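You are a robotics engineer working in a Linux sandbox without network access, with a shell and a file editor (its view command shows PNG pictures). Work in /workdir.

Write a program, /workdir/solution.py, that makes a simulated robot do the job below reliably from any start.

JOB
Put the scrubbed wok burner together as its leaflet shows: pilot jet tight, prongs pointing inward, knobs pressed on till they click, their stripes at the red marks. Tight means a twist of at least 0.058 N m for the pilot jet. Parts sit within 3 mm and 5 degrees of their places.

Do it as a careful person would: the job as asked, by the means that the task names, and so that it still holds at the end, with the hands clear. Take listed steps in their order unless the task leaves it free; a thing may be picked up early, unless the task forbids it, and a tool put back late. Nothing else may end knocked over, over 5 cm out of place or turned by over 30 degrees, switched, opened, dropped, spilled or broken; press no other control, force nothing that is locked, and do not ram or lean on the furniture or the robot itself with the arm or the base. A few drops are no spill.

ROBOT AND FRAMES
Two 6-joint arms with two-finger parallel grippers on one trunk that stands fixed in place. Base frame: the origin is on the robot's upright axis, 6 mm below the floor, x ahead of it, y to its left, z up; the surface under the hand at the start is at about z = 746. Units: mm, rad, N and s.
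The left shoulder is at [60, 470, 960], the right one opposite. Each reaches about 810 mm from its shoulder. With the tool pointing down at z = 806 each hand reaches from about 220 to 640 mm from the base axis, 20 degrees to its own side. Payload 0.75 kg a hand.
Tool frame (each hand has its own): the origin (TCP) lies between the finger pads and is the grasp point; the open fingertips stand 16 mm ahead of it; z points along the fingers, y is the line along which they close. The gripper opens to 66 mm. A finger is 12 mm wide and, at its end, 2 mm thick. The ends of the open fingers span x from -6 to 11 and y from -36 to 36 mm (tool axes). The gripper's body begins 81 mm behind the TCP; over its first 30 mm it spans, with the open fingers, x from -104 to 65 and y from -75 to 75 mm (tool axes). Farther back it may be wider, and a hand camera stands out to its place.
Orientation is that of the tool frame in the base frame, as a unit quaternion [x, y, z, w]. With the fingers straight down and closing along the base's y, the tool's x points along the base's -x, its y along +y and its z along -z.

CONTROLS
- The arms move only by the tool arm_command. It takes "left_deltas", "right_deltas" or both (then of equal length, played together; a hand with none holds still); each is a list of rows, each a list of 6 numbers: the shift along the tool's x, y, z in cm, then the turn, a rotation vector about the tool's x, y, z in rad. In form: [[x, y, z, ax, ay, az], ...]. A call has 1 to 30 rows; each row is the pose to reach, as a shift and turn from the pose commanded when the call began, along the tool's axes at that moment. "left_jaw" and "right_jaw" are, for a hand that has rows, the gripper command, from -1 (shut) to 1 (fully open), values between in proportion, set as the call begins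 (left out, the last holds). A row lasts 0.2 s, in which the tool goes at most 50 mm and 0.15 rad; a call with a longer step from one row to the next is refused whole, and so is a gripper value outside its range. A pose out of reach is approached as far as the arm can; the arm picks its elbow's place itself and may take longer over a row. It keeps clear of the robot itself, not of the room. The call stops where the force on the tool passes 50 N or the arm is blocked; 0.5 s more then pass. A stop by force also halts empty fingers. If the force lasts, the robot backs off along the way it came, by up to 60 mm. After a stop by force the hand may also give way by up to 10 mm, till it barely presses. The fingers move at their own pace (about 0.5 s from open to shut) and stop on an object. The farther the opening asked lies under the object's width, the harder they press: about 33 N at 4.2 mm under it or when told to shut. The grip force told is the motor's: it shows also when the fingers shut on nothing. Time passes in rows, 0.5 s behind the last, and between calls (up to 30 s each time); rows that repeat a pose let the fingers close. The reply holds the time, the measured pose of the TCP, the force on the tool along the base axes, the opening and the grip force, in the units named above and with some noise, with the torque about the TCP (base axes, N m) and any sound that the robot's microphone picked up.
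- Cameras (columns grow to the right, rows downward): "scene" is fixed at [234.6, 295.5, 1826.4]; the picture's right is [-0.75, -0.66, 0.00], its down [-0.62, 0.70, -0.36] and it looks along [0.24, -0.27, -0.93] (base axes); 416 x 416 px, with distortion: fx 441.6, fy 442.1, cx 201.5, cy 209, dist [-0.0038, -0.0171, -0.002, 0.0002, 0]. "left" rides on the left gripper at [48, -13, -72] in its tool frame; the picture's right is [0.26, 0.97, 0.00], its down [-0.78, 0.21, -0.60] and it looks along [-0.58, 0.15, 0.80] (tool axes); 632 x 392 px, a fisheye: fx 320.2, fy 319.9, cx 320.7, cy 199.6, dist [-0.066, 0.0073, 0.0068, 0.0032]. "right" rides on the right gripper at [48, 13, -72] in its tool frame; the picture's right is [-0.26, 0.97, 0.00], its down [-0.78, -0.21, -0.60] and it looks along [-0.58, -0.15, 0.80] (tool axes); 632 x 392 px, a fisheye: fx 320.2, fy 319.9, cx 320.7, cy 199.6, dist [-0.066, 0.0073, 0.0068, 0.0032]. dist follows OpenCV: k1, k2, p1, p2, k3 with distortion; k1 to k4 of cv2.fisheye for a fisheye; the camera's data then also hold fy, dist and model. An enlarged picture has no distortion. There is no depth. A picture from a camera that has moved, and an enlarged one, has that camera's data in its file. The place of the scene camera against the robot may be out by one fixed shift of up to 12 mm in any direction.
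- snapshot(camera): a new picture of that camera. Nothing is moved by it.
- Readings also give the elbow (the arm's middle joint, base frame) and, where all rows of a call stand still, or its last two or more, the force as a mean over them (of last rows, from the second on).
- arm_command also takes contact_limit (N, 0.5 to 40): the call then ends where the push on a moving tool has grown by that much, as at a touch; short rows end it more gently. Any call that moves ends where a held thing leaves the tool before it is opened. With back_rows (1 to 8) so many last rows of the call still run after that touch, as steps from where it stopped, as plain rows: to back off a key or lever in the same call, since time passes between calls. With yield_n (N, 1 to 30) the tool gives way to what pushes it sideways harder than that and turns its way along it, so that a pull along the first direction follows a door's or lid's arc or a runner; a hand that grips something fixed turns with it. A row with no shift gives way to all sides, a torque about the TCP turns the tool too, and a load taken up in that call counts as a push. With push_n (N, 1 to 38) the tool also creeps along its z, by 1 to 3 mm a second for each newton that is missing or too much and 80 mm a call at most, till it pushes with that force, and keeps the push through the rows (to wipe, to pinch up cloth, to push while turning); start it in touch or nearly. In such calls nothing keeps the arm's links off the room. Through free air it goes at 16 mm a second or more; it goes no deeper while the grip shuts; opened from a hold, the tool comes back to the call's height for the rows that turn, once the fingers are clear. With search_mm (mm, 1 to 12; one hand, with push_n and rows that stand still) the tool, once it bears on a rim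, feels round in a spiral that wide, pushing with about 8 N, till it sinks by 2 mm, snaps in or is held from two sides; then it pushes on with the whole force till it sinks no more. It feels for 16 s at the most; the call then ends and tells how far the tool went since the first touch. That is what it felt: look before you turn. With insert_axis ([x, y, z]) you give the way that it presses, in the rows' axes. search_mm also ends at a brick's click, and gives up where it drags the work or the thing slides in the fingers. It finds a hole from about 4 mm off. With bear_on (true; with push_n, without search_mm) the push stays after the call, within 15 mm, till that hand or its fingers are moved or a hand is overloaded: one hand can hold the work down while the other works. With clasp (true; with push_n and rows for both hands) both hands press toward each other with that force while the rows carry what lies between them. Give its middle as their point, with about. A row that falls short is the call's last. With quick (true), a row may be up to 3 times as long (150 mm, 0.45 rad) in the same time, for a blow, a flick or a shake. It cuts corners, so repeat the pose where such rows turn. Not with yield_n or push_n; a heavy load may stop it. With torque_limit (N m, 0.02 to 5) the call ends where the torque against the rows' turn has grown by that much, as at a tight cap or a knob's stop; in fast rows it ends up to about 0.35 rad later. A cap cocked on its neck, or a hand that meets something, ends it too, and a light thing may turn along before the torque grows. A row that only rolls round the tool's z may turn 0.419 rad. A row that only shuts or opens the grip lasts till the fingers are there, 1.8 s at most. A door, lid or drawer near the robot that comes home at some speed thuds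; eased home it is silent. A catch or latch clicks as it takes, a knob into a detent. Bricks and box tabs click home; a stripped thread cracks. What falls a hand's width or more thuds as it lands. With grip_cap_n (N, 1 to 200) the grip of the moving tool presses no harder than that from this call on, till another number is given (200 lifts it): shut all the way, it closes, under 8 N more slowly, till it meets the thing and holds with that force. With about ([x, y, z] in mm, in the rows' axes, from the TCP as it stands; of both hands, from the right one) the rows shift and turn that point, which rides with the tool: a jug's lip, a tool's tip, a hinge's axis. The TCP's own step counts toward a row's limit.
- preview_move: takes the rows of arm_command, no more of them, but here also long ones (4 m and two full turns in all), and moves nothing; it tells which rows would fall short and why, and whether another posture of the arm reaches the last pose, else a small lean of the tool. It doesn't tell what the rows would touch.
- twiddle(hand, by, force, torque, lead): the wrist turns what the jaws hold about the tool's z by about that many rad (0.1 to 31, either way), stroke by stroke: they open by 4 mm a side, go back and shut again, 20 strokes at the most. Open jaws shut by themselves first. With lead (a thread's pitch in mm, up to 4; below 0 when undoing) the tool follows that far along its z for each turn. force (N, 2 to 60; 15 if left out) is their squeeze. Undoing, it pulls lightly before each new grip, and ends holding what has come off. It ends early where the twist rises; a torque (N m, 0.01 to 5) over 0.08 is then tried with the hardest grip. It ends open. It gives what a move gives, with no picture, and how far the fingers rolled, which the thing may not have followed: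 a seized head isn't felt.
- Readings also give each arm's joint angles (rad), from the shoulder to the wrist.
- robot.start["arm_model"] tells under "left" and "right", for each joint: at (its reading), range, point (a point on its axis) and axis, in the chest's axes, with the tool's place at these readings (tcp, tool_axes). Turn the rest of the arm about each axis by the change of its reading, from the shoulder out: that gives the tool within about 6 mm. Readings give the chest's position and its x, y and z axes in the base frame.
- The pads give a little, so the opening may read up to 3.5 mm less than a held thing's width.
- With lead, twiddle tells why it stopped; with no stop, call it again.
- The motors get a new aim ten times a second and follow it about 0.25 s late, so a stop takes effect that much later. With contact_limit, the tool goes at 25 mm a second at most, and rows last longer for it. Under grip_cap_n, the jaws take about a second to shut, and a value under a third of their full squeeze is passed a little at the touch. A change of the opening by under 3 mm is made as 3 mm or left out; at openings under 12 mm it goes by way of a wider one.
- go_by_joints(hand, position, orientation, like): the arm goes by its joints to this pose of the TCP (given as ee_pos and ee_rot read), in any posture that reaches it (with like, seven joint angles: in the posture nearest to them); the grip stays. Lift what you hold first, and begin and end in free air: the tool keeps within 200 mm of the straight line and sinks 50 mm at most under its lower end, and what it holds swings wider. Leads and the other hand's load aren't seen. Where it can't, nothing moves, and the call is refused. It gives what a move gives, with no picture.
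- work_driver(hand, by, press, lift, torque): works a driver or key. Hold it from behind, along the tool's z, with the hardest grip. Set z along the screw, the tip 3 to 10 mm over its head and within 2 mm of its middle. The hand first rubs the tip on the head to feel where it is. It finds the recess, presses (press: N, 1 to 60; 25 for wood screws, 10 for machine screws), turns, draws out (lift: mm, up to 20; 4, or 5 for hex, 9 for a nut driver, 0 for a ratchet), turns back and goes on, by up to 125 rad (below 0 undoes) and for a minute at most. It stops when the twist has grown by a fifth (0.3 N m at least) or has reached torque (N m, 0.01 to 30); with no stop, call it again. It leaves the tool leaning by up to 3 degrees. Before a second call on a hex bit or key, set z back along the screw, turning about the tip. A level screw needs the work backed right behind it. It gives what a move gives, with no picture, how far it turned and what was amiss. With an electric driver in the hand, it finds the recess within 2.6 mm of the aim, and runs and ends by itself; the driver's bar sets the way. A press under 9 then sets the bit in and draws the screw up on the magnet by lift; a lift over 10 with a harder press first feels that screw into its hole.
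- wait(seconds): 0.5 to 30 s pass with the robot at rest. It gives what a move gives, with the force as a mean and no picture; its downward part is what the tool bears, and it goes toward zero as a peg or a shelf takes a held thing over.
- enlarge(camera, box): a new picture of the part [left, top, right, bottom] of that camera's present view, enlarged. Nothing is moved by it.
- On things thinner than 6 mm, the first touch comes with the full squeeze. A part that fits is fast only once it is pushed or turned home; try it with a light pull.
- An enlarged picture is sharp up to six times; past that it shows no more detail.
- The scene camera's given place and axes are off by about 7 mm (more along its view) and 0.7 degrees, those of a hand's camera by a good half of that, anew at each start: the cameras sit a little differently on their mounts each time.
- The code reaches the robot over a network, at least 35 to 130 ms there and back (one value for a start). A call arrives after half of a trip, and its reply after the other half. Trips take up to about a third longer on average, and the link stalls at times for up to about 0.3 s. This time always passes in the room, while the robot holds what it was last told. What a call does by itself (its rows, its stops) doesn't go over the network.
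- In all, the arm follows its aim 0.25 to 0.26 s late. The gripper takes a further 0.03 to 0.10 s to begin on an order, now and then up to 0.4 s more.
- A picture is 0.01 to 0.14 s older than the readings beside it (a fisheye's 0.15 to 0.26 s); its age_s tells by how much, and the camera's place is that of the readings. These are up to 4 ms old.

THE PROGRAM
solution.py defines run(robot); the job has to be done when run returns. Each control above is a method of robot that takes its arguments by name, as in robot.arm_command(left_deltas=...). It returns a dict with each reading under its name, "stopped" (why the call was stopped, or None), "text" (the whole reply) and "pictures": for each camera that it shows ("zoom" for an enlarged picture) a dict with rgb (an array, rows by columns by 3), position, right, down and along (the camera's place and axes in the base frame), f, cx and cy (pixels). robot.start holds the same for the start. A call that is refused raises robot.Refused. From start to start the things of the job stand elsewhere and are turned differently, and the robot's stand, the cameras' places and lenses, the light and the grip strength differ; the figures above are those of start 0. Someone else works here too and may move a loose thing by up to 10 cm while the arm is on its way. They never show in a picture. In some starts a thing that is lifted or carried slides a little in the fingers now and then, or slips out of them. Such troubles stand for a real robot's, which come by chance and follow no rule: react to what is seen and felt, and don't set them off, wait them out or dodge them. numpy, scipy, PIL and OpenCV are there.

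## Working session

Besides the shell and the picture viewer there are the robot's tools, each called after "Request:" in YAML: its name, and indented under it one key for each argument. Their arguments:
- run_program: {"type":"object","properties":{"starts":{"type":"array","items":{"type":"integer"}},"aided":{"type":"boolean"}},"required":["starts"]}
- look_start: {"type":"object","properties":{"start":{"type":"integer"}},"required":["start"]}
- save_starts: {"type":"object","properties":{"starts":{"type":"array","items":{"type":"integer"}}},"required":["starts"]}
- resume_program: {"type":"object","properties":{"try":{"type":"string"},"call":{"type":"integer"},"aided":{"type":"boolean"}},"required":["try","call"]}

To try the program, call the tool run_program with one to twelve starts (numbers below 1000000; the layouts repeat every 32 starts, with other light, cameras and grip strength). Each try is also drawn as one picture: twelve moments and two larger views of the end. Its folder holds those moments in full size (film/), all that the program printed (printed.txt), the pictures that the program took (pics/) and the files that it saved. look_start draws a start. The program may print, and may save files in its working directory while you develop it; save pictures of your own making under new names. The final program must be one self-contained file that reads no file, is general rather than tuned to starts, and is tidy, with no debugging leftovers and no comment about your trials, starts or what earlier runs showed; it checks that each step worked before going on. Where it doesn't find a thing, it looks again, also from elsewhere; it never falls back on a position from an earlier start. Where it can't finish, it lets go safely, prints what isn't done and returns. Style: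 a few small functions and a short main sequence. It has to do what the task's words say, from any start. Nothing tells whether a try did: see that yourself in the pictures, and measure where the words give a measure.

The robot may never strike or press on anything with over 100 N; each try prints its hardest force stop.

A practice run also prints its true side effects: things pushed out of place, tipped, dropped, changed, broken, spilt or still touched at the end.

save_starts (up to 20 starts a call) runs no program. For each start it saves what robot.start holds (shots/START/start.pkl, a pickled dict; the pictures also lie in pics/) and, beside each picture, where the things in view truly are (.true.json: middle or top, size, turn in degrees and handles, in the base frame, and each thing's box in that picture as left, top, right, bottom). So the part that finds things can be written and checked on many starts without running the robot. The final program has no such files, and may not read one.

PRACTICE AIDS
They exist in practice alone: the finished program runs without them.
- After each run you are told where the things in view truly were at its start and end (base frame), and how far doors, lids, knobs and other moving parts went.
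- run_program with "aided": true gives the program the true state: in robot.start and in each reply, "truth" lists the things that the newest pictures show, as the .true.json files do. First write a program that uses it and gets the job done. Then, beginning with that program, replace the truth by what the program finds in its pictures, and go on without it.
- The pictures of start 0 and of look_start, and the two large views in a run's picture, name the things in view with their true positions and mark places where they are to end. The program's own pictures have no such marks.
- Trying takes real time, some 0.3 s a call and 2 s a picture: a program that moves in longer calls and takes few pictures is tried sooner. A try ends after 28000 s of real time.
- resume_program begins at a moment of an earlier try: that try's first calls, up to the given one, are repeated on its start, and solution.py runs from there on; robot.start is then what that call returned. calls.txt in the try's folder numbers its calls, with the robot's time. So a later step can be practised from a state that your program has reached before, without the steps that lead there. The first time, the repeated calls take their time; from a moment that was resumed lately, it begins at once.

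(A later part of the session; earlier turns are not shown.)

```bash
cd /workdir && cat src/5arm.py src/7plan.py
```

```text
# ---------------------------------------------------------------- cameras and arms

class Mishap(Exception):
    """A step did not go as planned."""


class Camera:
    def __init__(self, robot, name, hands):
        self.robot, self.name, self.hands = robot, name, hands
        self.lens = Picture(robot.start["pictures"][name])
        self.mount = self.lens.given

    def pose(self):
        return ORIGIN

    def eye(self):
        return self.pose() @ self.mount

    def picture(self, reply):
        return Picture(next(iter(reply["pictures"].values())), self.eye(), [m for hand in self.hands for m in hand.shapes()])

    def snapshot(self):
        return self.picture(self.robot.snapshot(camera=self.name))

    def zoom(self, point, radius):
        """An enlarged picture of a ball about a point."""
        self.lens.pose, size = self.eye(), self.lens.size
        half = np.clip(self.lens.focus[0] * radius / norm(point - self.eye()[:3, 3]), size[0] / 12, size[1] / 2 - 1)
        centre = np.clip(self.lens.project(point), half, size - half)
        return self.picture(self.robot.enlarge(camera=self.name, box=[int(v) for v in (*(centre - half), *(centre + half))]))

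    def look(self, point):
        return self.zoom(point, 105) if norm(point - self.eye()[:3, 3]) > 165 else self.snapshot()


class Arm(Camera):
    """An arm with its camera. Its joints stick, so each is aimed past its goal by the play that friction leaves it."""
    STIFFNESS = np.array([240, 240, 270, 60, 115, 40]) * 1000
    ERRORS = np.array([.03, .015, .015, .04, .03, .05, 25, 25, 15, .6, .6, 1, .007, .007, .005])
    PAD = np.array([3.6, 0, 12])

    def __init__(self, robot, name, hands):
        super().__init__(robot, name, hands)
        self.side = 1 if name == "left" else -1
        self.shoulder = self.base = shift(60, 470 * self.side, 960)
        self.errors, self.sightings, self.held, self.clicks, self.stops = np.zeros(15), [], None, 0, 0
        self.note(robot.start)
        self.mount = self.bracket = inv(self.pose()) @ self.lens.given
        self.aim, self.way = self.angles, np.zeros(6)

    def note(self, reply):
        self.reply, self.opening = reply, reply[self.name + "_opening"]
        reading = shift(*reply[self.name + "_ee_pos"])
        reading[:3, :3] = Rotation.from_quat(reply[self.name + "_ee_rot"]).as_matrix()
        angles = backward(inv(self.shoulder) @ reading, 0)
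        if self.held:
            self.held.pose = self.pose(angles) @ inv(self.pose()) @ self.held.pose
        self.angles = angles
        self.support = reply.get(self.name + "_mean force", reply[self.name + "_wrist_force"])[2]
        self.clicks += any(sound in str(reply.get("heard")) for sound in ("snap", "click"))

    @property
    def load(self):
        return self.held.kind.weight if self.held else 0

    def pose(self, q=None, errors=None):
        errors = self.errors if errors is None else errors
        return shift(*errors[6:9]) @ self.base @ forward((self.angles if q is None else q) + errors[:6])

    def solve(self, T):
        return backward(inv(shift(*self.errors[6:9]) @ self.base) @ T) - self.errors[:6]

    def inward(self, T):
        """The level way from a pose to the shoulder."""
        return (self.base - T)[:2, 3] + self.errors[6:8]

    def raised(self, q, height):
        """A posture with the tool higher: by the elbow as far as the shoulder is overloaded, and else by the shoulder."""
        stretch = np.clip(height / FOREARM, 0, max(q[2] - .2, 0)) * overloaded(q, self.load)
        q, before = q + stretch * np.array([0, 0, -1, 0, np.cos(q[3]), 0]), forward(q)[2, 3]
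        return q - max(before + height - forward(q)[2, 3], 0) / norm(forward(q)[:2, 3]) * np.eye(6)[1]

    def shapes(self):
        return [(shape, self.pose()) for shape in (fingertips(round(self.opening)), knuckles(round(self.opening)), PALM)]

    def bulk(self, q):
        """Points on the hand and around the forearm."""
        forearm = self.base @ turn("z", q[0]) @ turn("y", q[1]) @ shift(z=UPPER_ARM) @ turn("y", q[2])
        return np.r_[apply(self.pose(q), hand_cloud(40)[::7]), apply(forearm, lathe([(45, z) for z in range(0, 331, 55)], 6)).reshape(-1, 3)]

    def calibrate(self, angles, eye, pivot, spread):
        """Refits the errors of the joints' zeros, the shoulder's place and the camera's mount, given where the camera was seen."""
        self.sightings.append((angles, shift(*-pivot), inv(eye) @ shift(*pivot), inv(np.linalg.cholesky(spread + blur(.4, .002)))))
        q, before, after, weights = map(np.array, zip(*self.sightings))

        def mount(errors):
            return about(self.PAD, motion(errors[9:])) @ self.bracket

        def misfit(errors):
            off = weights @ twist_of(before @ self.pose(q, errors) @ mount(errors) @ after)[..., None]
            return np.r_[off.ravel(), errors / self.ERRORS]
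        self.errors = least_squares(misfit, self.errors, loss="soft_l1", x_scale=self.ERRORS).x
        self.mount = mount(self.errors)

    def jacobian(self, q, point):
        """How a point of the tool shifts, and the tool turns, with each joint."""
        now, moved = self.pose(q) @ shift(*point), self.pose(q + 1e-5 * np.eye(6)) @ shift(*point)
        return np.c_[moved[:, :3, 3] - now[:3, 3], twist_of(moved @ inv(now))[:, 3:]].T / 1e-5

    def lead(self, q):
        """How far the joints must be aimed past a posture, for their friction and the weight of the arm and its load."""
        play = np.array([2.2, 1.75 * moment(q), 7, 3.2, 3.5, 1.7])
        return (self.way * play - [0, play[1] + 7, 9, 0, 0, 0]) / 1000 + self.load * self.jacobian(q, self.PAD)[2] / self.STIFFNESS

    def send(self, aims, opening=None, **options):
        """Plays one row for each set of joint aims."""
        if opening is not None:
            options[self.name + "_jaw"] = float(np.clip(opening / 33 - 1, -1, 1))
        for first in range(0, len(aims), 30):
            chunk = np.array(aims[first:first + 30])
            rows = twist_of(inv(forward(self.aim)) @ forward(chunk)) * np.repeat([.1, 1], 3)
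            try:
                self.note(self.robot.arm_command(**{self.name + "_deltas": rows.tolist()}, **options))
            except self.robot.Refused as refusal:
                raise Mishap(f"the {self.name} arm refuses to move") from refusal
            self.aim = chunk[-1]
            if self.reply["stopped"] or "out of reach" in self.reply["text"]:
                self.stops += bool(self.reply["stopped"]) and "left the tool" not in self.reply["stopped"]
                self.relax()
                raise Mishap(f"the {self.name} arm was stopped")

    def relax(self):
        """Makes the arm aim at where it is."""
        self.aim, self.way = self.angles, np.zeros(6)
        with suppress(self.robot.Refused):
            self.jump(self.angles + self.lead(self.angles))

    def jaws(self, opening, force=200):
        self.send([self.aim] * 3, opening, grip_cap_n=force)

    def jump(self, q):
        """Goes to joint angles by the robot's own means, which also tells what it is then aiming at."""
        T = self.shoulder @ forward(q)
        like = np.insert((q + [0, -CROOK, CROOK, 0, 0, 0]) * np.where([1, 0, 0, 1, 0, 1], -self.side, 1), 2, 0)
        self.note(self.robot.go_by_joints(hand=self.name, position=T[:3, 3].tolist(), like=like.tolist(),
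                                          orientation=Rotation.from_matrix(T[:3, :3]).as_quat().tolist()))
        self.aim, self.way = q, np.zeros(6)

    def follow(self, *corners, pace=30, opening=None, rest=1, trim=0):
        """Moves through sets of joint angles, by about pace mm a row."""
        last, aims = self.angles, [self.aim]
        for q in corners:
            self.way = np.where(abs(q - last) > 4e-4, np.sign(q - last), self.way)
            last, aim = q, q + trim + self.lead(q)
            aims += list(np.linspace(aims[-1], aim, int(sweep(aims[-1], aim) / pace) + 2)[1:])
        self.send(aims[1:] + aims[-1:] * rest, opening)

    def nudge(self, *corners, rest=0):
        """Moves on by a little, keeping whatever lies between the joints and their aims."""
        self.follow(*corners, rest=rest, trim=self.aim - self.angles - self.lead(self.angles))

    def reach(self, T, opening=None):
        """Moves to a pose nearby, or as close as the length of the arm and the strength of its shoulder allow."""
        q = self.solve(T)
        stretch = max(self.angles[1] - q[1], 0) if overloaded(self.angles, self.load) else 0
        q += min(stretch, (q[2] - .2) / 2) * np.array([0, 1, -2, 0, 1, 0])
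        if abs(q - self.angles).max() > 1.5 or (q < LOWEST - .08).any() or (q > HIGHEST + [0, .02, 0, .08, .06, .08]).any():
            raise Mishap("out of reach")
        self.follow(q, pace=20, opening=opening)

    def heave(self, T):
        """Moves to a pose and pulls upward a little with the shoulder; aimed much higher than it can follow, it would only jam."""
        self.follow(q := self.solve(T), q - .04 * np.eye(6)[1], pace=18)

    def lower(self, goal, point=PAD, within=1.2, push=3.5):
        """Lowers a point of the tool onto its goal; tells whether it met something on the way.

        The waist and the wrist, which stick least, keep it within so many mm of the plumb line; with None it gives way sideways."""
        weights, reluctance = np.array([1, 1, 0, 25, 25, 25]), np.diag([150, 1e5, 1e5, 15, 15, 8])
        for _ in range(40):
            off = np.r_[apply(goal, point) - apply(self.pose(), point), twist_of(goal @ inv(self.pose()))[3:]]
            height, astray = -off[2], max(norm(off[:2]) - within, 0) if within else 0
            if height < .8 and not astray:
                break
            J = self.jacobian(self.angles, point)
            A = J * weights[:, None] * bool(within)
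            steer = np.linalg.solve(A.T @ A + reluctance ** 2, A.T @ (off * weights))
            step = min(height - 4 * astray, height / 3 + 1.5, 10 if within else 3) + J[2] @ steer
            self.nudge(self.solve(shift(z=-max(step, 0)) @ self.pose()) + steer)
            if self.support > self.idle + push:
                return True
        return False

    def feel(self, floor, point, push):
        """Lowers a point of the tool to a height while rocking at the waist; tells whether it got there.

        Where it lands on a rim the yielding arm rubs it outward, so that it scans a patch of some mm for the hole."""
        for _ in range(10):
            self.nudge(*[self.solve(shift(z=-.7 * k) @ self.pose()) + [swing * .002, 0, 0, 0, 0, 0] for k, swing in enumerate((1, -1, 1, -1, 0), 1)])
            if apply(self.pose(), point)[2] < floor or self.support > self.idle + push:
                break
        return apply(self.pose(), point)[2] < floor

    def press(self, point, force):
        """Presses a point of the tool straight down with so many newtons."""
        self.send([self.angles + self.trail - force * self.jacobian(self.angles, point)[2] / self.STIFFNESS] * 2)

    def tare(self):
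        """Sets shoulder and elbow going downward and notes the force that the free hand then feels, and how it trails its aim."""
        q = self.solve(shift(z=-1) @ self.pose())
        q[1:3] = np.maximum(q, self.angles + .0005)[1:3]
        self.nudge(q, rest=1)
        self.idle, self.trail, self.trend = self.support, self.aim - self.angles, self.way

    def alight(self, goal, **options):
        """Lowers the hand to a pose, or onto what it meets before."""
        self.tare()
        self.lower(goal, **options)
        self.ease()

    def drag(self, way):
        """Slides what the fingers grip sideways; returns how far they went."""
        before = self.pose()
        self.follow(self.solve(shift(*way) @ before), pace=6)
        self.nudge(self.solve(shift(*way) @ before))
        return (self.pose() - before)[:2, 3]

    def ease(self):
        """Stops pressing."""
        self.send([self.angles + self.trail + (self.aim - self.angles - self.trail) * k for k in (.66, .33, 0)])
        self.way = self.trend


# ---------------------------------------------------------------- planning

class Terrain:
    """The heights of all that stands on the table, on a grid."""
    CELL, CORNER, CELLS = 2, np.array([-500, -700]), np.array([450, 700])

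    def __init__(self, things, stand, board):
        grid = np.stack(np.meshgrid(*[c + self.CELL * np.arange(n) for c, n in zip(self.CORNER, self.CELLS)], 0, indexing="ij"), -1)[:, :, 0]
        x, y, _ = np.moveaxis(apply(inv(board), grid), 2, 0)
        leaflet, cloth = (x > 160) & (abs(y) < 240), (y > 380) & (abs(x + 30) < 140)
        areas = [(abs(grid + [25, 0, 0]) <= [134, 110, 0]).all(2), (abs(x + 10) <= 170) & (abs(y) <= 370), leaflet, cloth, apply(inv(stand), grid)[..., 0] < 195]
        self.exact = np.select(areas, [0, BOARD_TOP, 4 * (x - 170), np.minimum(.6 * (y - 445), 100), stand[2, 3] + 850], TABLE_TOP)
        for shape, T in [(BODY, ORIGIN), (BOARD, board), *things]:
            points = apply(T, shape.cloud(1.7))
            np.maximum.at(self.exact, self.cells(points), points[:, 2])
        self.near, self.wide = [cv2.dilate(self.exact, cv2.getStructuringElement(cv2.MORPH_ELLIPSE, (n, n))) for n in (3, 11)]
        self.firm = cv2.erode(np.where(leaflet | cloth, TABLE_TOP, self.exact), np.ones((5, 5)))

    def cells(self, points):
        index = np.clip(np.rint((points[..., :2] - self.CORNER) / self.CELL), 0, self.CELLS - 1).astype(int)
        return index[..., 0], index[..., 1]

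    def gap(self, poses, points, heights):
        """How far the points, carried to each of the poses, stay above the heights."""
        p = points @ np.swapaxes(poses[..., :3, :3], -1, -2) + poses[..., None, :3, 3]
        return (p[..., 2] - heights[self.cells(p)]).min(-1)

    def landing(self, shape, R, eye, ray):
        """The pose of a shape, turned by R, that has come down along a ray with its middle until it rests."""
        centred, height = shift(*-apply(R, shape.middle)) @ R, BOARD_TOP + 20
        for _ in range(3):
            height -= self.gap(shift(*eye + ray * (height - eye[2]) / ray[2]) @ centred, shape.cloud(5), self.firm)
        return shift(*eye + ray * (height - eye[2]) / ray[2]) @ centred

    def crowding(self, poses, opening):
        """How closely tool poses pass the things around them: infinite where they would touch."""
        tips, rest = fingertips(opening).cloud(5), np.r_[knuckles(opening).cloud(12), PALM.cloud(16)]
        clear = (self.gap(poses, tips, self.exact) > 0) & (self.gap(poses, rest, self.near) > 4)
        wide = np.minimum(self.gap(poses, tips, self.wide), self.gap(poses, rest, self.wide) - 14)
        return np.where(clear, np.clip(-wide / 5, 0, 2) + np.clip(-3 * self.gap(poses, tips, self.near), 0, 15), np.inf)

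    def headroom(self, T, points, margin):
        """How far a pose has to rise for the points that it carries to pass over everything."""
        return max(0., margin - self.gap(T, points, self.wide))


def options(arms, kind, pose, terrain, seating=0, choice=None):
    """For each arm and grip, the cost of holding a part in a pose, and the tool's pose in the part's frame.

    A ring that is let go over its seat may lean; with a seating of 1, as far as to touch down with its edge."""
    choice, leans = choice or kind.grips, np.unique(np.linspace(-1, 1, 5) * seating * kind.drop / kind.shape.radius)
    leaning = np.array([[motion(np.r_[0, 0, 0, lean * g["pose"][:3, 1]]) @ g["pose"] for g in choice] for lean in leans])
    holds, costs, best = np.concatenate(kind.alike[:, None, None] @ leaning), [], []
    tools = pose @ holds
    slant = np.arccos(np.clip(-tools[..., 2, 2], -1, 1))
    for arm in arms:
        cost = np.maximum(strain(q := arm.solve(tools)), strain(arm.solve(shift(z=35) @ tools)))
        cost += 3 * slant ** 2 - tools[..., 2, 0] + 4 * np.resize(abs(leans), (len(holds), 1)) + [g["penalty"] / 2 for g in choice]
        if kind is GUARD and not seating:
            cost += 8 * np.maximum(moment(q, kind.weight) - 10.2, 0)
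        cost[slant > 72 * DEG] = np.inf
        for k, grip in enumerate(choice):
            cost[np.argsort(cost[:, k])[14 * len(leans):], k] = np.inf
            left = np.isfinite(cost[:, k])
            if left.any():
                cost[left, k] += terrain.crowding(tools[left, k], min(grip["width"] + 4, 66) if seating else grip["opening"])
        costs.append(cost.min(0))
        best.append(holds[cost.argmin(0), np.arange(len(choice))])
    return np.concatenate(costs), np.concatenate(best)


def free_places(radius, terrain):
    """Patches of the table in front of the burner on which nothing lies."""
    clear = lathe([(r, 1) for r in np.arange(0, radius + 5, 10)]).reshape(-1, 3)
    return [T for y in range(-240, 161, 80) if terrain.gap(T := shift(-190 - max(radius, 70), y, TABLE_TOP), clear, terrain.wide) > 0]


def stands(part, terrain):
    """Ways to set a part down for a new grip: the pose to let go in, and the pose in which it then rests."""
    kind, lying = part.kind, part.pose[2, 2] < .7
    if kind is PRONG and not lying:
        return [(T @ R, T @ R) for T in SOCKETS for R in spins(2) if terrain.gap(T, np.array([[0, 0, 20]]), terrain.near) > 0]
    turns = [(R, R) for R in spins(1 if kind.round else 8) if kind is not PRONG]
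    if kind is KNOB:
        turns += [(R @ turn("x", lean * DEG), R) for R in spins(8) for lean in (35, -35)]
    if lying:
        turns += [(R, R) for R in spins(8) @ (turn("y", np.pi / 2) if kind.round else shift(*-part.pose[:3, 3]) @ part.pose)]
    return [tuple(T @ shift(z=-apply(R, kind.shape.cloud(5))[:, 2].min()) @ R for R in pair)
            for T in free_places(kind.shape.radius, terrain) for pair in turns]


def about_seat(bench, part):
    """The terrain that the fingers must clear at a part's seat; the one inside the burner ring may brush the crown."""
    return bench.terrain(part, *[p for p in bench.parts if part.kind is RING and p.kind in (INNER, CROWN)])


class Move:
    """One arm's taking a part and setting it down at a goal."""
    DETOUR = 3

    def __init__(self, arms, part, place, rest, taking, giving, later):
        k = np.argmin(taking[0] + giving[0])
        self.arm, self.other = arms if k < len(part.kind.grips) else arms[::-1]
        self.part, self.grip, self.cost, self.last = part, part.kind.grips[k % len(part.kind.grips)], taking[0][k] + giving[0][k] + later, not later
        self.hold, self.place, self.goal, self.rest = taking[1][k], place, place @ giving[1][k] @ inv(taking[1][k]), rest

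    def adapt(self, bench):
        """Turns the goal of a round part to suit the way it really sits in the hand."""
        (cost,), (hold,) = options([self.arm], self.part.kind, self.place, about_seat(bench, self.part), 1.1, [dict(self.grip, pose=self.hold)])
        if np.isfinite(cost):
            self.goal = self.place @ hold @ inv(self.hold)
        elif self.arm.solve(self.over(0))[2] < LOWEST[2]:
            raise Mishap(f"the {self.part.kind.name} sits askew in the hand")

    def foot(self):
        """Where the middle of the part's foot is in the tool's frame."""
        return inv(self.hold)[:3, 3]

    def over(self, height, inward=0, aside=0):
        """The tool's pose with the part over its goal, and off it toward the shoulder or to the side."""
        x, y = unit(self.arm.inward(self.goal))
        return shift(inward * x - aside * y, inward * y + aside * x, height) @ self.goal @ self.hold


def cheapest(moves):
    return min((move for move in moves if move and np.isfinite(move.cost)), key=lambda move: move.cost, default=None)


def plan(bench, part, seat):
    """The first move of the best way to bring a part to its seat, by way of up to two stands."""
    arms, kind, terrain = bench.arms, part.kind, bench.terrain(part)
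    taking, seating = options(arms, kind, part.pose, terrain), options(arms, kind, shift(z=kind.drop) @ seat, about_seat(bench, part), .6)
    moves, detour = [Move(arms, part, seat, seat, taking, seating, 0)], Move.DETOUR * (2 if kind is PRONG else 1)
    if moves[0].cost > taking[0].min() + seating[0].min() + detour:
        places = stands(part, terrain)
        giving = [options(arms, kind, put, terrain) for put, _ in places]
        retaking = np.array([g[0] if np.allclose(put, rest) else options(arms, kind, rest, terrain)[0] + 3 for g, (put, rest) in zip(giving, places)])
        if places:
            later = (retaking + seating[0]).min(1) + detour
            later = np.minimum(later, ((retaking[:, None] + np.array([g[0] for g in giving])).min(2) + later).min(1) + detour)
            moves += [Move(arms, part, *place, taking, g, cost) for place, g, cost in zip(places, giving, later)]
    return cheapest(moves)


def make_way(bench, part):
    """The move that takes the nearest loose neighbour of a part off to a stand."""
    loose = [p for p in bench.parts if p is not part and p.seat is None and p.pose is not None]
    other = min(loose, key=lambda p: norm(p.middle() - part.middle()) - p.kind.shape.radius, default=part)
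    arms, kind, terrain = bench.arms, other.kind, bench.terrain(other)
    taking = options(arms, kind, other.pose, terrain)
    return cheapest(Move(arms, other, put, rest, taking, options(arms, kind, put, terrain), 1) for put, rest in stands(other, terrain)
                    if norm(other.middle() - part.middle()) < 120 < norm(put[:3, 3] - part.middle()))


def strokes(bench, part, seat):
    """The arm, and its tool's poses, that give the pilot jet a quarter turn most easily."""
    terrain, found = bench.terrain(part), []
    for arm, grip in product(bench.arms, grips((0, 0, 21), "y", 5, 14, 30, (0, 55))):
        tools = seat @ spins(24)[::-1] @ grip["pose"]
        cost = strain(arm.solve(tools)) + terrain.crowding(tools, 30) + 3 * np.arccos(-tools[0, 2, 2]) ** 2
        found += [(np.roll(cost, -k)[:7].max(), arm, np.roll(tools, -k, 0)[:7]) for k in range(24)]
    return min(found, key=lambda f: f[0])[1:]


def pulls(bench):
    """How each arm should draw the burner toward itself, so that the far sockets come within easy reach; 35 mm in all at most."""
    ways = np.array([[arm.inward(far) for far in SOCKETS[:2]] for arm in bench.arms])
    loose, toward = np.concatenate([apply(T, shape.cloud(5)) for shape, T in bench.things()]), unit(ways.sum(1))

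    def room(slide):
        return (abs(loose[loose[:, 2] < -5, :2] - slide + [24, 0]) - [134, 110]).max(1).min(initial=30)

    def cost(lengths):
        slide = lengths @ toward
        barred = norm(slide - bench.board[:2, 3]) > 35 or room(slide) < room(0)
        excess = np.maximum(norm(ways - slide, axis=2) - [[720, 735], [735, 720]], 0).min(0)
        return excess @ excess + (1e6 if barred else 200) * np.count_nonzero(lengths)
    return np.diag(min(product((0, 12, 19, 26, 33), repeat=2), key=cost)) @ toward
```

```bash
cd /workdir && cat src/dbg.py src/2parts.py; cat dev/ed.py dev/br.py dev/lg.sh
```

```text
import pickle,time as _t,traceback,os
np.set_printoptions(suppress=True,linewidth=220,precision=1)
_L=open('log.txt','w');_N=[0,0];_T0=_t.time();_B=[];_truth={};_TT={}
def say(*a): print('[%d]'%_N[0],*a,file=_L,flush=True)
class _R:
    def __init__(s,r): s.r=r;s.start=r.start;s.Refused=r.Refused
    def __getattr__(s,n):
        def f(**k):
            if _t.time()-_T0>_LIM[1]: raise Cut
            t=_t.time();x=getattr(s.r,n)(**k);_N[0]+=1;_TT[n]=_TT.get(n,0)+_t.time()-t
            if n in('snapshot','enlarge'):
                if x.get('truth'): _truth['t']=x['truth'];_world(x['truth'])
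            else:
                ex=[l for l in x['text'].split('\n') if not l.startswith(('time','left_','right_','chest','truth','stops so')) and 'joints allow' not in l]
                if ex or x['stopped']: say('!!',x['stopped'],ex)
            return x
        return f
def _draw(pic,things,others):
    I=(255*(pic.rgb/255.)**.7).astype('u1')
    for th,ot in zip(things,others):
        o=Outline(pic,[th],ot)
        if not len(o.points): continue
        pl,st=o.peaks(o.points,3);now=pic.project(o.points)
        good=(st*np.exp(-(pl-(now*o.normal).sum(1)[:,None])**2/4.5)).max(1)
        for p,g in zip(now,good): cv2.circle(I,tuple(int(v) for v in p*16),10,(0,255,0) if g>.4 else (255,0,255),-1,cv2.LINE_AA,4)
    cv2.putText(I,str(_N[0]),(4,20),0,.7,(255,255,0),2);cv2.imwrite('o%04d.jpg'%_N[0],I[...,::-1])
def _tw(T): return twist_of(T)*[1,1,1,57.3,57.3,57.3]
_KINDS={id(k.shape):k for k in (JET,INNER,CROWN,RING,FLAME,GUARD,PRONG,KNOB)}
def _tr(kind,T):
    if 'W' not in _truth: return ''
    c=[(apply(_truth['W'],t['centre'])-apply(T,kind.shape.middle),t['tilt']) for t in _truth.get('t',[]) if t['name']==kind.name]
    return 'truth%s t%d'%min(c,key=lambda x:norm(x[0])) if c else ''
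_track=track
def track(picture,shape,T,spread,others,doubt):
    r=_track(picture,shape,T,spread,others,doubt);k=_KINDS[id(shape)];m=apply(T,shape.middle)
    say('  track',k.name,'%.2f'%r[0],'moved',_tw(about(-m,r[1]@inv(T))),'sd',np.sqrt(np.diag(r[2]))*[1,1,1,57,57,57],'at',r[1][:3,3],'t%.1f'%np.degrees(np.arccos(min(1,r[1][2,2]))),_tr(k,r[1]))
    _draw(picture,[(shape,r[1]),(BODY,ORIGIN)],[others,[(shape,r[1]),*others[1:]]])
    nm=lambda L:[(_KINDS[id(s)].name,P) for s,P in L if id(s) in _KINDS]
    pickle.dump(dict(png=cv2.imencode('.png',picture.rgb)[1],pose=picture.pose,focus=picture.focus,centre=picture.centre,fisheye=picture.fisheye,masks=[P for _,P in picture.masks],op=[a.opening for a in _B[0].arms],kind=k.name,T=T,spread=spread,others=nm(others),doubt=doubt,result=r),open('t%04d.pkl'%_N[0],'wb'))
    return r
_fit=fit
def fit(pictures,things,*a,**k):
    r=_fit(pictures,things,*a,**k)
    if things[0][0] is BODY and len(a)==5 and norm(twist_of(r[0])*[1,1,0,0,0,100])>1.5: say('  SLID %.2f'%r[1],_tw(r[0]))
    if things[0][0] is BODY and len(a)==4: say('  lock %.2f'%r[1],_tw(about(-a[1],r[0])),'sd',np.sqrt(np.diag(r[2]))[:3])
    return r
_search=search
def search(picture,kind,ray,terrain,others):
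    r=_search(picture,kind,ray,terrain,others)
    if r[1] is None: say('  search',kind.name,'none');return r
    say('  search',kind.name,'%.2f'%r[0],r[1][:3,3],'t%.0f'%np.degrees(np.arccos(min(1,r[1][2,2]))),_tr(kind,r[1]));_draw(picture,[(kind.shape,r[1])],[others]);return r
def _wrap(owner,name,before=None,after=None):
    f=owner[name] if isinstance(owner,dict) else getattr(owner,name)
    def g(*a,**k):
        if before: say(name,*before(*a,**k))
        n=_N[0];r=f(*a,**k)
        if after: say(' ',name,'n=%d'%(_N[0]-n),*after(r,*a,**k))
        return r
    owner.__setitem__(name,g) if isinstance(owner,dict) else setattr(owner,name,g)
def _mv(b,m,*a):
    return (m.part.kind.name,m.arm.name,'slant %.0f'%np.degrees(np.arccos(-m.hold[2,2])),'up' if m.hold[2,0]>0 else 'down','w',m.grip['width'],'op',m.arm.opening,'cost %.1f'%m.cost,'last' if m.last else 'stand',m.goal[:3,3],'time',m.arm.reply['time'],'real %.0f'%(_t.time()-_T0))
_wrap(globals(),'pick',_mv);_wrap(globals(),'carry',_mv);_wrap(Arm,'drag',None,lambda r,s,w:(w,r,s.reply[s.name+'_wrist_force']));_wrap(Bench,'facets',None,lambda r,*a:('%.0f'%(np.degrees(np.angle(r))/6),[t['yaw'] for t in _truth.get('t',[]) if 'jet' in t['name']]))
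_wrap(Arm,'lower',None,lambda r,s,goal,point=Arm.PAD,*a,**k:(r,'F %.1f/%.1f'%(s.support,s.idle),apply(s.pose(),point)-apply(goal,point),_tw(s.pose()@inv(goal))[3:],'q',np.array2string(s.angles,precision=2)))
_wrap(Arm,'feel',None,lambda r,s,floor,point,*a,**k:(r,'F %.1f'%(s.support-s.idle),apply(s.pose(),point)))
_wrap(Arm,'press',None,lambda r,s,point,f:(f,'F',s.reply[s.name+'_wrist_force'],'%.1f'%(s.support-s.idle),apply(s.pose(),point)))
_wrap(globals(),'insert',None,lambda r,b,m,*a:(r,misfit(m.part,m.goal)))
_wrap(globals(),'seated',None,lambda r,p,seat:(r,misfit(p,seat)))
_wrap(Arm,'jaws',None,lambda r,s,o,*a,**k:(o,s.opening,s.reply[s.name+'_grasp_force']))
def _cal(r,b,s):
    d=np.array([_tw(A@s.pose(q)@s.mount@B) for q,A,B,_ in s.sightings]);return (s.name,len(d),'rms',np.array2string(np.sqrt((d*d).mean(0)),precision=2),s.errors[:6]*57.3,s.errors[6:12],s.errors[12:]*57.3,'mount',s.mount[:3,3])
_wrap(Bench,'calibrate',None,_cal)
_send=Arm.send;_S=[]
def _snd(s,aims,*a,**k):
    try: _send(s,aims,*a,**k)
    finally: _S.append(dict(n=_N[0],arm=s.name,aim=s.aim,q=s.angles,way=s.way,lead=s.lead(s.angles),load=s.load,t=s.reply['time'],pose=s.pose(),F=s.reply[s.name+'_wrist_force'],M=s.reply[s.name+'_ft_torque'],op=s.opening,g=s.reply[s.name+'_grasp_force'],by=[f.name for f in traceback.extract_stack()[-6:-1]]))
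Arm.send=_snd
_mi=Mishap.__init__
_LIM=[7,3600]
class Cut(BaseException): pass
def _minit(s,*a):
    say('MISHAP',*a);_mi(s,*a);_LIM[0]-=1
    if _B: keep(_B[0])
    if _LIM[0]<=0: raise Cut
Mishap.__init__=_minit
_bi=Bench.__init__
def _binit(s,r): _B.append(s);_bi(s,r)
Bench.__init__=_binit
def keep(b):
    pickle.dump(dict(W=_truth.get('W'),scene=b.scene.mount,board=b.board,arms=[{k:v for k,v in a.__dict__.items() if k not in('robot','hands','lens','held')} for a in b.arms],held=[a.held and b.parts.index(a.held) for a in b.arms],parts=[(p.pose,p.spread,p.seat,p.fast) for p in b.parts],n=_N[0]),open('k%04d.pkl'%_N[0],'wb'));say('KEPT')
def restore(robot,run,n):
    import glob
    d=sorted(glob.glob('/workdir/runs/%s*'%run))[0];k=pickle.load(open(d+'/k%04d.pkl'%n,'rb'));robot.start=pickle.load(open(d+'/start.pkl','rb'));pickle.dump(robot.start,open('start.pkl','wb'))
    b=Bench(robot);b.scene.mount=k['scene'];_N[0]=n;b.board=k.get('board',ORIGIN)
    if k['W'] is not None: _truth['W']=k['W']
    for a,x,h in zip(b.arms,k['arms'],k.get('held',[None]*2)): a.__dict__.update(x);a.held=None if h is None else b.parts[h]
    b.stand=b.arms[0].base@inv(b.arms[0].shoulder)
    for p,x in zip(b.parts,k['parts']): p.pose,p.spread,p.seat,p.fast=x
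    return b
def _world(L):
    t=[t for t in L if 'body' in t['name']]
    if t: t=t[0];_truth['W']=inv(shift(*t['centre'][:2],t['foot_top_z'][0]+45)@turn('z',(t['yaw']+90)*DEG)@shift(17.5))
def run(robot):
    _world(robot.start.get('truth',[]))
    pickle.dump(robot.start,open('start.pkl','wb'))
    try: main(_R(robot))
    except Cut: print('CUT')
    except Exception as e: say('CRASH',traceback.format_exc());print('CRASH',repr(e)[:80]);keep(_B[0])
    finally: pickle.dump(_S,open('sends.pkl','wb'));print('real %.0f s'%(_t.time()-_T0))
# ---------------------------------------------------------------- the burner, its parts and the gripper
# The world frame lies in the middle of the burner, on the deck of its body, with x pointing away from the knobs.

DECK, BOARD_TOP, TABLE_TOP = np.array([-25, 0, 0]), -45, -57
SOCKETS = [turn("z", a * DEG) @ shift(-101) for a in (-135, 135, 45, -45)]
HOLDERS = [shift(-146, 178.5 + 52 * k, BOARD_TOP) for k in range(4)]
STUD, SHAFTS = shift(-64), [shift(-131, 50), shift(-131, -50)]


def sleeve(T, height):
    outer, inner = (-14.6, 14.6, -10.6, 10.6), (-10.6, 10.6, -6.6, 6.6)
    return apply(T, boxes((*outer, -3), (*outer, height), (*inner, height), (*inner, -3)))


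def patch(*corners):
    return capped(np.array([corners], float))[1:]


BODY = Shape((lathe([(73, 1), (0, 1)]), BOWL), (lathe([(77, -3), (77, 5.5), (75.5, 7), (73, 7), (73, 1)]), STEEL),
             (lathe([(31, 1), (31, 6.5), (29.5, 8), (27, 8), (27, 1)], 32), IRON),
             (lathe([(8.7, 1), (8.7, 16.5), (7.2, 18), (3.8, 18)], 24), BRASS), (lathe([(3.8, 18), (0, 18)], 24), IRON),
             (apply(STUD, lathe([(6, 1), (6, 2.8), (3, 2.8), (3, 10.6), (2, 12.3), (0, 12.3)], 16)), BRASS),
             *[(apply(T, lathe([(11, -3), (11, 3.2), (2.9, 3.2), (2.9, 13.3), (2.1, 14.4), (0, 14.4)], 24)), BRASS) for T in SHAFTS],
             *[(apply(T, patch((20.8, 0, .05), (28, -4.3, .05), (28, 4.3, .05))), RED) for T in SHAFTS],
             *[(sleeve(T, 16), IRON) for T in SOCKETS])
CASING = Shape((block(-158.5, 110, -110, 110, BOARD_TOP, 0), STEEL), rounding=4)
BOARD = Shape((block(-180, 160, -370, 370, TABLE_TOP, BOARD_TOP), BLUE), *[(sleeve(T, 14), BLUE) for T in HOLDERS])
TABLE = Shape((block(-420, 300, -595, 700, TABLE_TOP - 30, TABLE_TOP), BENCH))
SURROUNDINGS = [(CASING, ORIGIN), (BOARD, ORIGIN), (TABLE, ORIGIN)]


def mirrored(rings, opening, look):
    rings = capped(np.array(rings, float)) + [0, opening / 2 + .2, 0]
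    return (rings, look), ((rings * [1, -1, 1])[:, ::-1], look)


@lru_cache(None)
def fingertips(opening):
    return Shape(*mirrored([[(-15.1, 3.45, -25), (20.85, 3.45, -25), (16.3, 19.7, -25), (-11, 19.7, -25)],
                            [(-1.43, 0, 16), (8.8, 0, 16), (8.2, 1.8, 16), (-1, 1.8, 16)]], opening, (0, 0, 0)))


@lru_cache(None)
def knuckles(opening):
    return Shape(*mirrored(boxes((-30, 27, 5, 28, -72), (-23, 27, 4, 27, -46), (-21, 27, 4, 25, -38), (-16, 21, 3, 20, -24)), opening, IRON))


PALM = Shape(*[(block(*b), IRON) for b in ((-21, 24, -75, 75, -100, -72), (-66, 24, -32, 32, -200, -97),
                                           (-113, -65, -28, 28, -140, -95), (40, 66, -27, 27, -95, -69))])
CAMERA = 48, 0, -72


def hand_cloud(opening):
    """Points on a hand and between its fingers."""
    return np.concatenate([*(fingertips(round(opening * k)).cloud(5) for k in (.3, .65, 1)), knuckles(round(opening)).cloud(12), PALM.cloud(12)])


def grips(point, across, reach, width, opening, slants=(0, 60), penalty=0):
    """Tool poses, in a part's frame, that pinch it across an axis at a point, from a range of slants about that axis."""
    line = shift(*point) @ {"x": turn("z", np.pi / 2), "y": ORIGIN, "z": turn("x", np.pi / 2)}[across]
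    return [dict(pose=line @ turn("y", np.pi + slant * DEG) @ flip @ shift(-3.6, 0, -reach), width=width, opening=opening, penalty=penalty)
            for slant in range(-175, 181, 5) if slants[0] <= abs(slant) <= slants[1] for flip in spins(2)]


class Kind:
    """A sort of part: its shape and grips, how deep it enters its seat, and how it shows from above."""

    def __init__(self, name, shape, grips, depth, spot, tilts=(0,), round=True, drop=0, weight=.5):
        self.name, self.shape, self.grips, self.depth, self.spot, self.tilts, self.round = name, shape, grips, depth, spot, tilts, round
        self.alike, self.drop, self.weight = spins(36 if round else 1), drop, weight


JET = Kind("pilot jet", Shape((lathe([(0, 0), (3.2, 0)], 16), IRON), (lathe([(3.2, 0), (7, 0), (7, 11.6), (0, 11.6)], 24), BRASS),
                              (lathe([(7.5, 11.6), (7.5, 29.8), (3.5, 36.5), (0, 36.5)], 6), BRASS),
                              (lathe([(3.9, 34), (3.9, 39.3), (2.2, 40.2), (0, 40.2)], 16), BRASS)),
           grips((0, 0, 22), "y", 14, 14, 30, (0, 95)) + grips((0, 0, 20), "z", 14.5, 40, 54, (0, 0), 6)
           + [grip for z in (8, 18, 28) for grip in grips((0, 0, z), "y", 14, 14, 23, (85, 95), 8)], 7.8, ("brass", 0, 11, 10), (90,))
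INNER = Kind("inner burner", Shape((lathe([(9.5, 0), (16, 0), (16, 19.8), (21, 34.2), (21, 40), (12.8, 40), (11.85, 39), (11.85, 20),
                                           (9.5, 20), (9.5, 0)], 32), IRON)),
             grips((0, 0, 36), "y", 8, 42, 60) + grips((0, 0, 12), "y", 13, 32, 50, (85, 140), 6), 17, ("iron", 0, 21, 35))
CROWN = Kind("flame crown", Shape((lathe([(0, 0), (11.2, 0), (11.2, 7.2), (21, 7.2), (21, 18.3), (16.5, 22.2), (0, 23)], 32), BRASS)),
             grips((0, 0, 14), "y", 13, 42, 60, (0, 140)), 7, ("brass", 0, 21, 18))
RING = Kind("burner ring", Shape((lathe([(33.8, 0), (51, 0), (53, 2), (53, 24), (51, 26), (36, 26), (36, 31.6), (34.5, 33), (32, 33),
                                         (32, 1.8), (33.8, 0)]), IRON)),
            grips((0, 42, 33.5), "y", -3, 22, 36, (0, 25)) + grips((0, 34, 29), "y", 16, 4, 16, (0, 50), 40),
            7, ("iron", 32, 53, 24), (0, 12), drop=13, weight=5)
FLAME = Kind("flame ring", Shape((lathe([(38.8, 0), (53, 0), (53, 12.8), (50.6, 16), (36.8, 16), (36.8, 2), (38.8, 0)]), BRASS)),
             grips((0, 44.5, 19.5), "y", 4, 16, 32), 7, ("brass", 37, 53, 14), (0, 12), drop=10, weight=3)
GUARD = Kind("wind guard", Shape((lathe([(78, 46), (78, 1.7), (79.5, 0), (81.2, 0), (81.2, 46)], 64), MIRROR),
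                                 (lathe([(81.2, 46), (78, 46)], 64), WHITE)), grips((0, 79.5, 38), "y", 8, 4, 18), 7, ("edge", 77, 82, 46), weight=3)
PRONG_SIDE = np.array([(-10, 0), (10, 0), (10, 54.8), (45, 54.8), (45, 64), (0, 82), (-10, 82)])
PRONG_GRIPS = (grips((4, 0, 68), "y", 6, 12, 30, (0, 70)) + grips((24, 0, 64), "y", 10, 12, 30, (0, 70), 1)
               + grips((17.5, 0, 60), "x", 10, 55, 66, (0, 70), 2) + grips((17.5, 0, 60), "x", 16, 55, 66, (0, 70), 6)
               + [grip for z in (20, 42) for grip in grips((0, 0, z), "x", 14, 20, 34, (75, 115), 6)])
PRONG = Kind("wok prong", Shape((apply(turn("x", np.pi / 2), capped(np.array([np.insert(PRONG_SIDE, 2, y, 1) for y in (-6, 6)]), (0, 65))), IRON),
                                rounding=1.3),
             [grip for grip in PRONG_GRIPS if norm(apply(grip["pose"], CAMERA)[:2] * [.7, 1]) > 26], 16, ("iron", 0, 12, 12), (0, 90), False, weight=2)
SOCKET = Kind("socket", Shape((sleeve(ORIGIN, 16), IRON)), grips((0, 0, 11), "y", 12, 21, 40), 0, None, round=False)
KNOB = Kind("gas knob", Shape((lathe([(0, 0), (3.4, 0)], 16), (-.5, .3, .5)), (lathe([(3.4, 0), (18.8, 0), (18.8, 11.4), (0, 11.4)], 32), RED),
                              (block(-18.2, 18.2, -5.6, 5.6, 11.4, 29.6), RED),
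                              (patch((2.6, -1.6, 29.8), (18, -1.6, 29.8), (18, 1.6, 29.8), (2.6, 1.6, 29.8)), WHITE)),
            grips((0, 0, 21), "y", 12, 11, 30, (0, 90)) + grips((0, 0, 17), "x", 12, 36, 54, (0, 130), 3), 11, ("red", 0, 18, 15), (0, 30), False)


import os,re
os.chdir('/workdir/src')
def sub(fn,a,b,cnt=1):
    s=open(fn).read();assert a in s,(fn,a);open(fn,'w').write(s.replace(a,b,cnt))
def put(fn,name,code):
    """replace def/class `name` (first match) by code"""
    s=open(fn).read();m=re.search(r'^( *)(def|class) %s\b'%name,s,re.M);assert m,(fn,name)
    e=re.compile(r'\n+(?= {0,%d}\S)|\n*\Z'%len(m[1])).search(s,m.end())
    code=code.strip('\n')
    open(fn,'w').write(s[:m.start()]+code+s[e.start() if code else e.end():])
import sys,re,glob,os
AB={'pilot jet':'J','inner burner':'I','flame crown':'C','burner ring':'R','flame ring':'F','wind guard':'G','wok prong':'P','gas knob':'K'}
for pat in sys.argv[1:]:
  for d in sorted(glob.glob('/workdir/runs/%s'%(pat if '_' in pat else pat+'*')),key=lambda d:int(d.split('start')[1])):
    o=[];nf=0
    for l in open(d+'/log.txt'):
        m=re.match(r'\[(\d+)\] +(.*)',l)
        if not m: continue
        n,l=m[1],m[2]
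        if l.startswith('facets'): nf+=1;continue
        if nf and not l.startswith(('jaws','lock','SLID')): o.append('T%d'%(nf-1));nf=0
        if l.startswith('STEP'): o.append('|%s@%s'%(AB[l[5:]],n))
        elif m:=re.match(r'pick (\w+ \w+) (\w)\w+ slant (\d+) (\w)\w+ w (\d+).*(last|stand)',l): o.append(m[2].upper()+m[3]+m[4]+({'4':'#' if 'ring' in m[1] else '','55':'=','40':'#','36':'='}.get(m[5],''))+('>' if m[6]=='stand' else ''))
        elif l.startswith('insert n'): o[-1]+='+' if 'True' in l else '-'
        elif l.startswith('MISHAP'): o.append('!%s@%s'%('_'.join(l.split()[-2:]),n))
        elif l.startswith('drag'): o.append('drag')
        elif l.startswith('CRASH'): o.append('CRASH')
        elif l.startswith('!!'):
            if 'snap' in l: o[-1]+='*'
            else: o.append('!!'+re.sub(r"\W+",'_',l[3:].replace('None',''))[:30])
        elif l.startswith('search') and o: o[-1]+='?'
    print(os.path.basename(d)[9:]+':',' '.join(o),'end@'+n)
#!/bin/bash
# compact log: lg.sh RUN [from] [to]
d=$(ls -d /workdir/runs/$1* | head -1)
grep -v ' lock ' $d/log.txt | awk -F'[][]' -v a=${2:-0} -v b=${3:-99999} '$2>=a && $2<=b' | sed -E 's/ sd \[[^]]*\]//; s/ +/ /g; s/\[ /[/g; s/ \]/]/g; s/ q \[.*//' | cut -c1-170
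```

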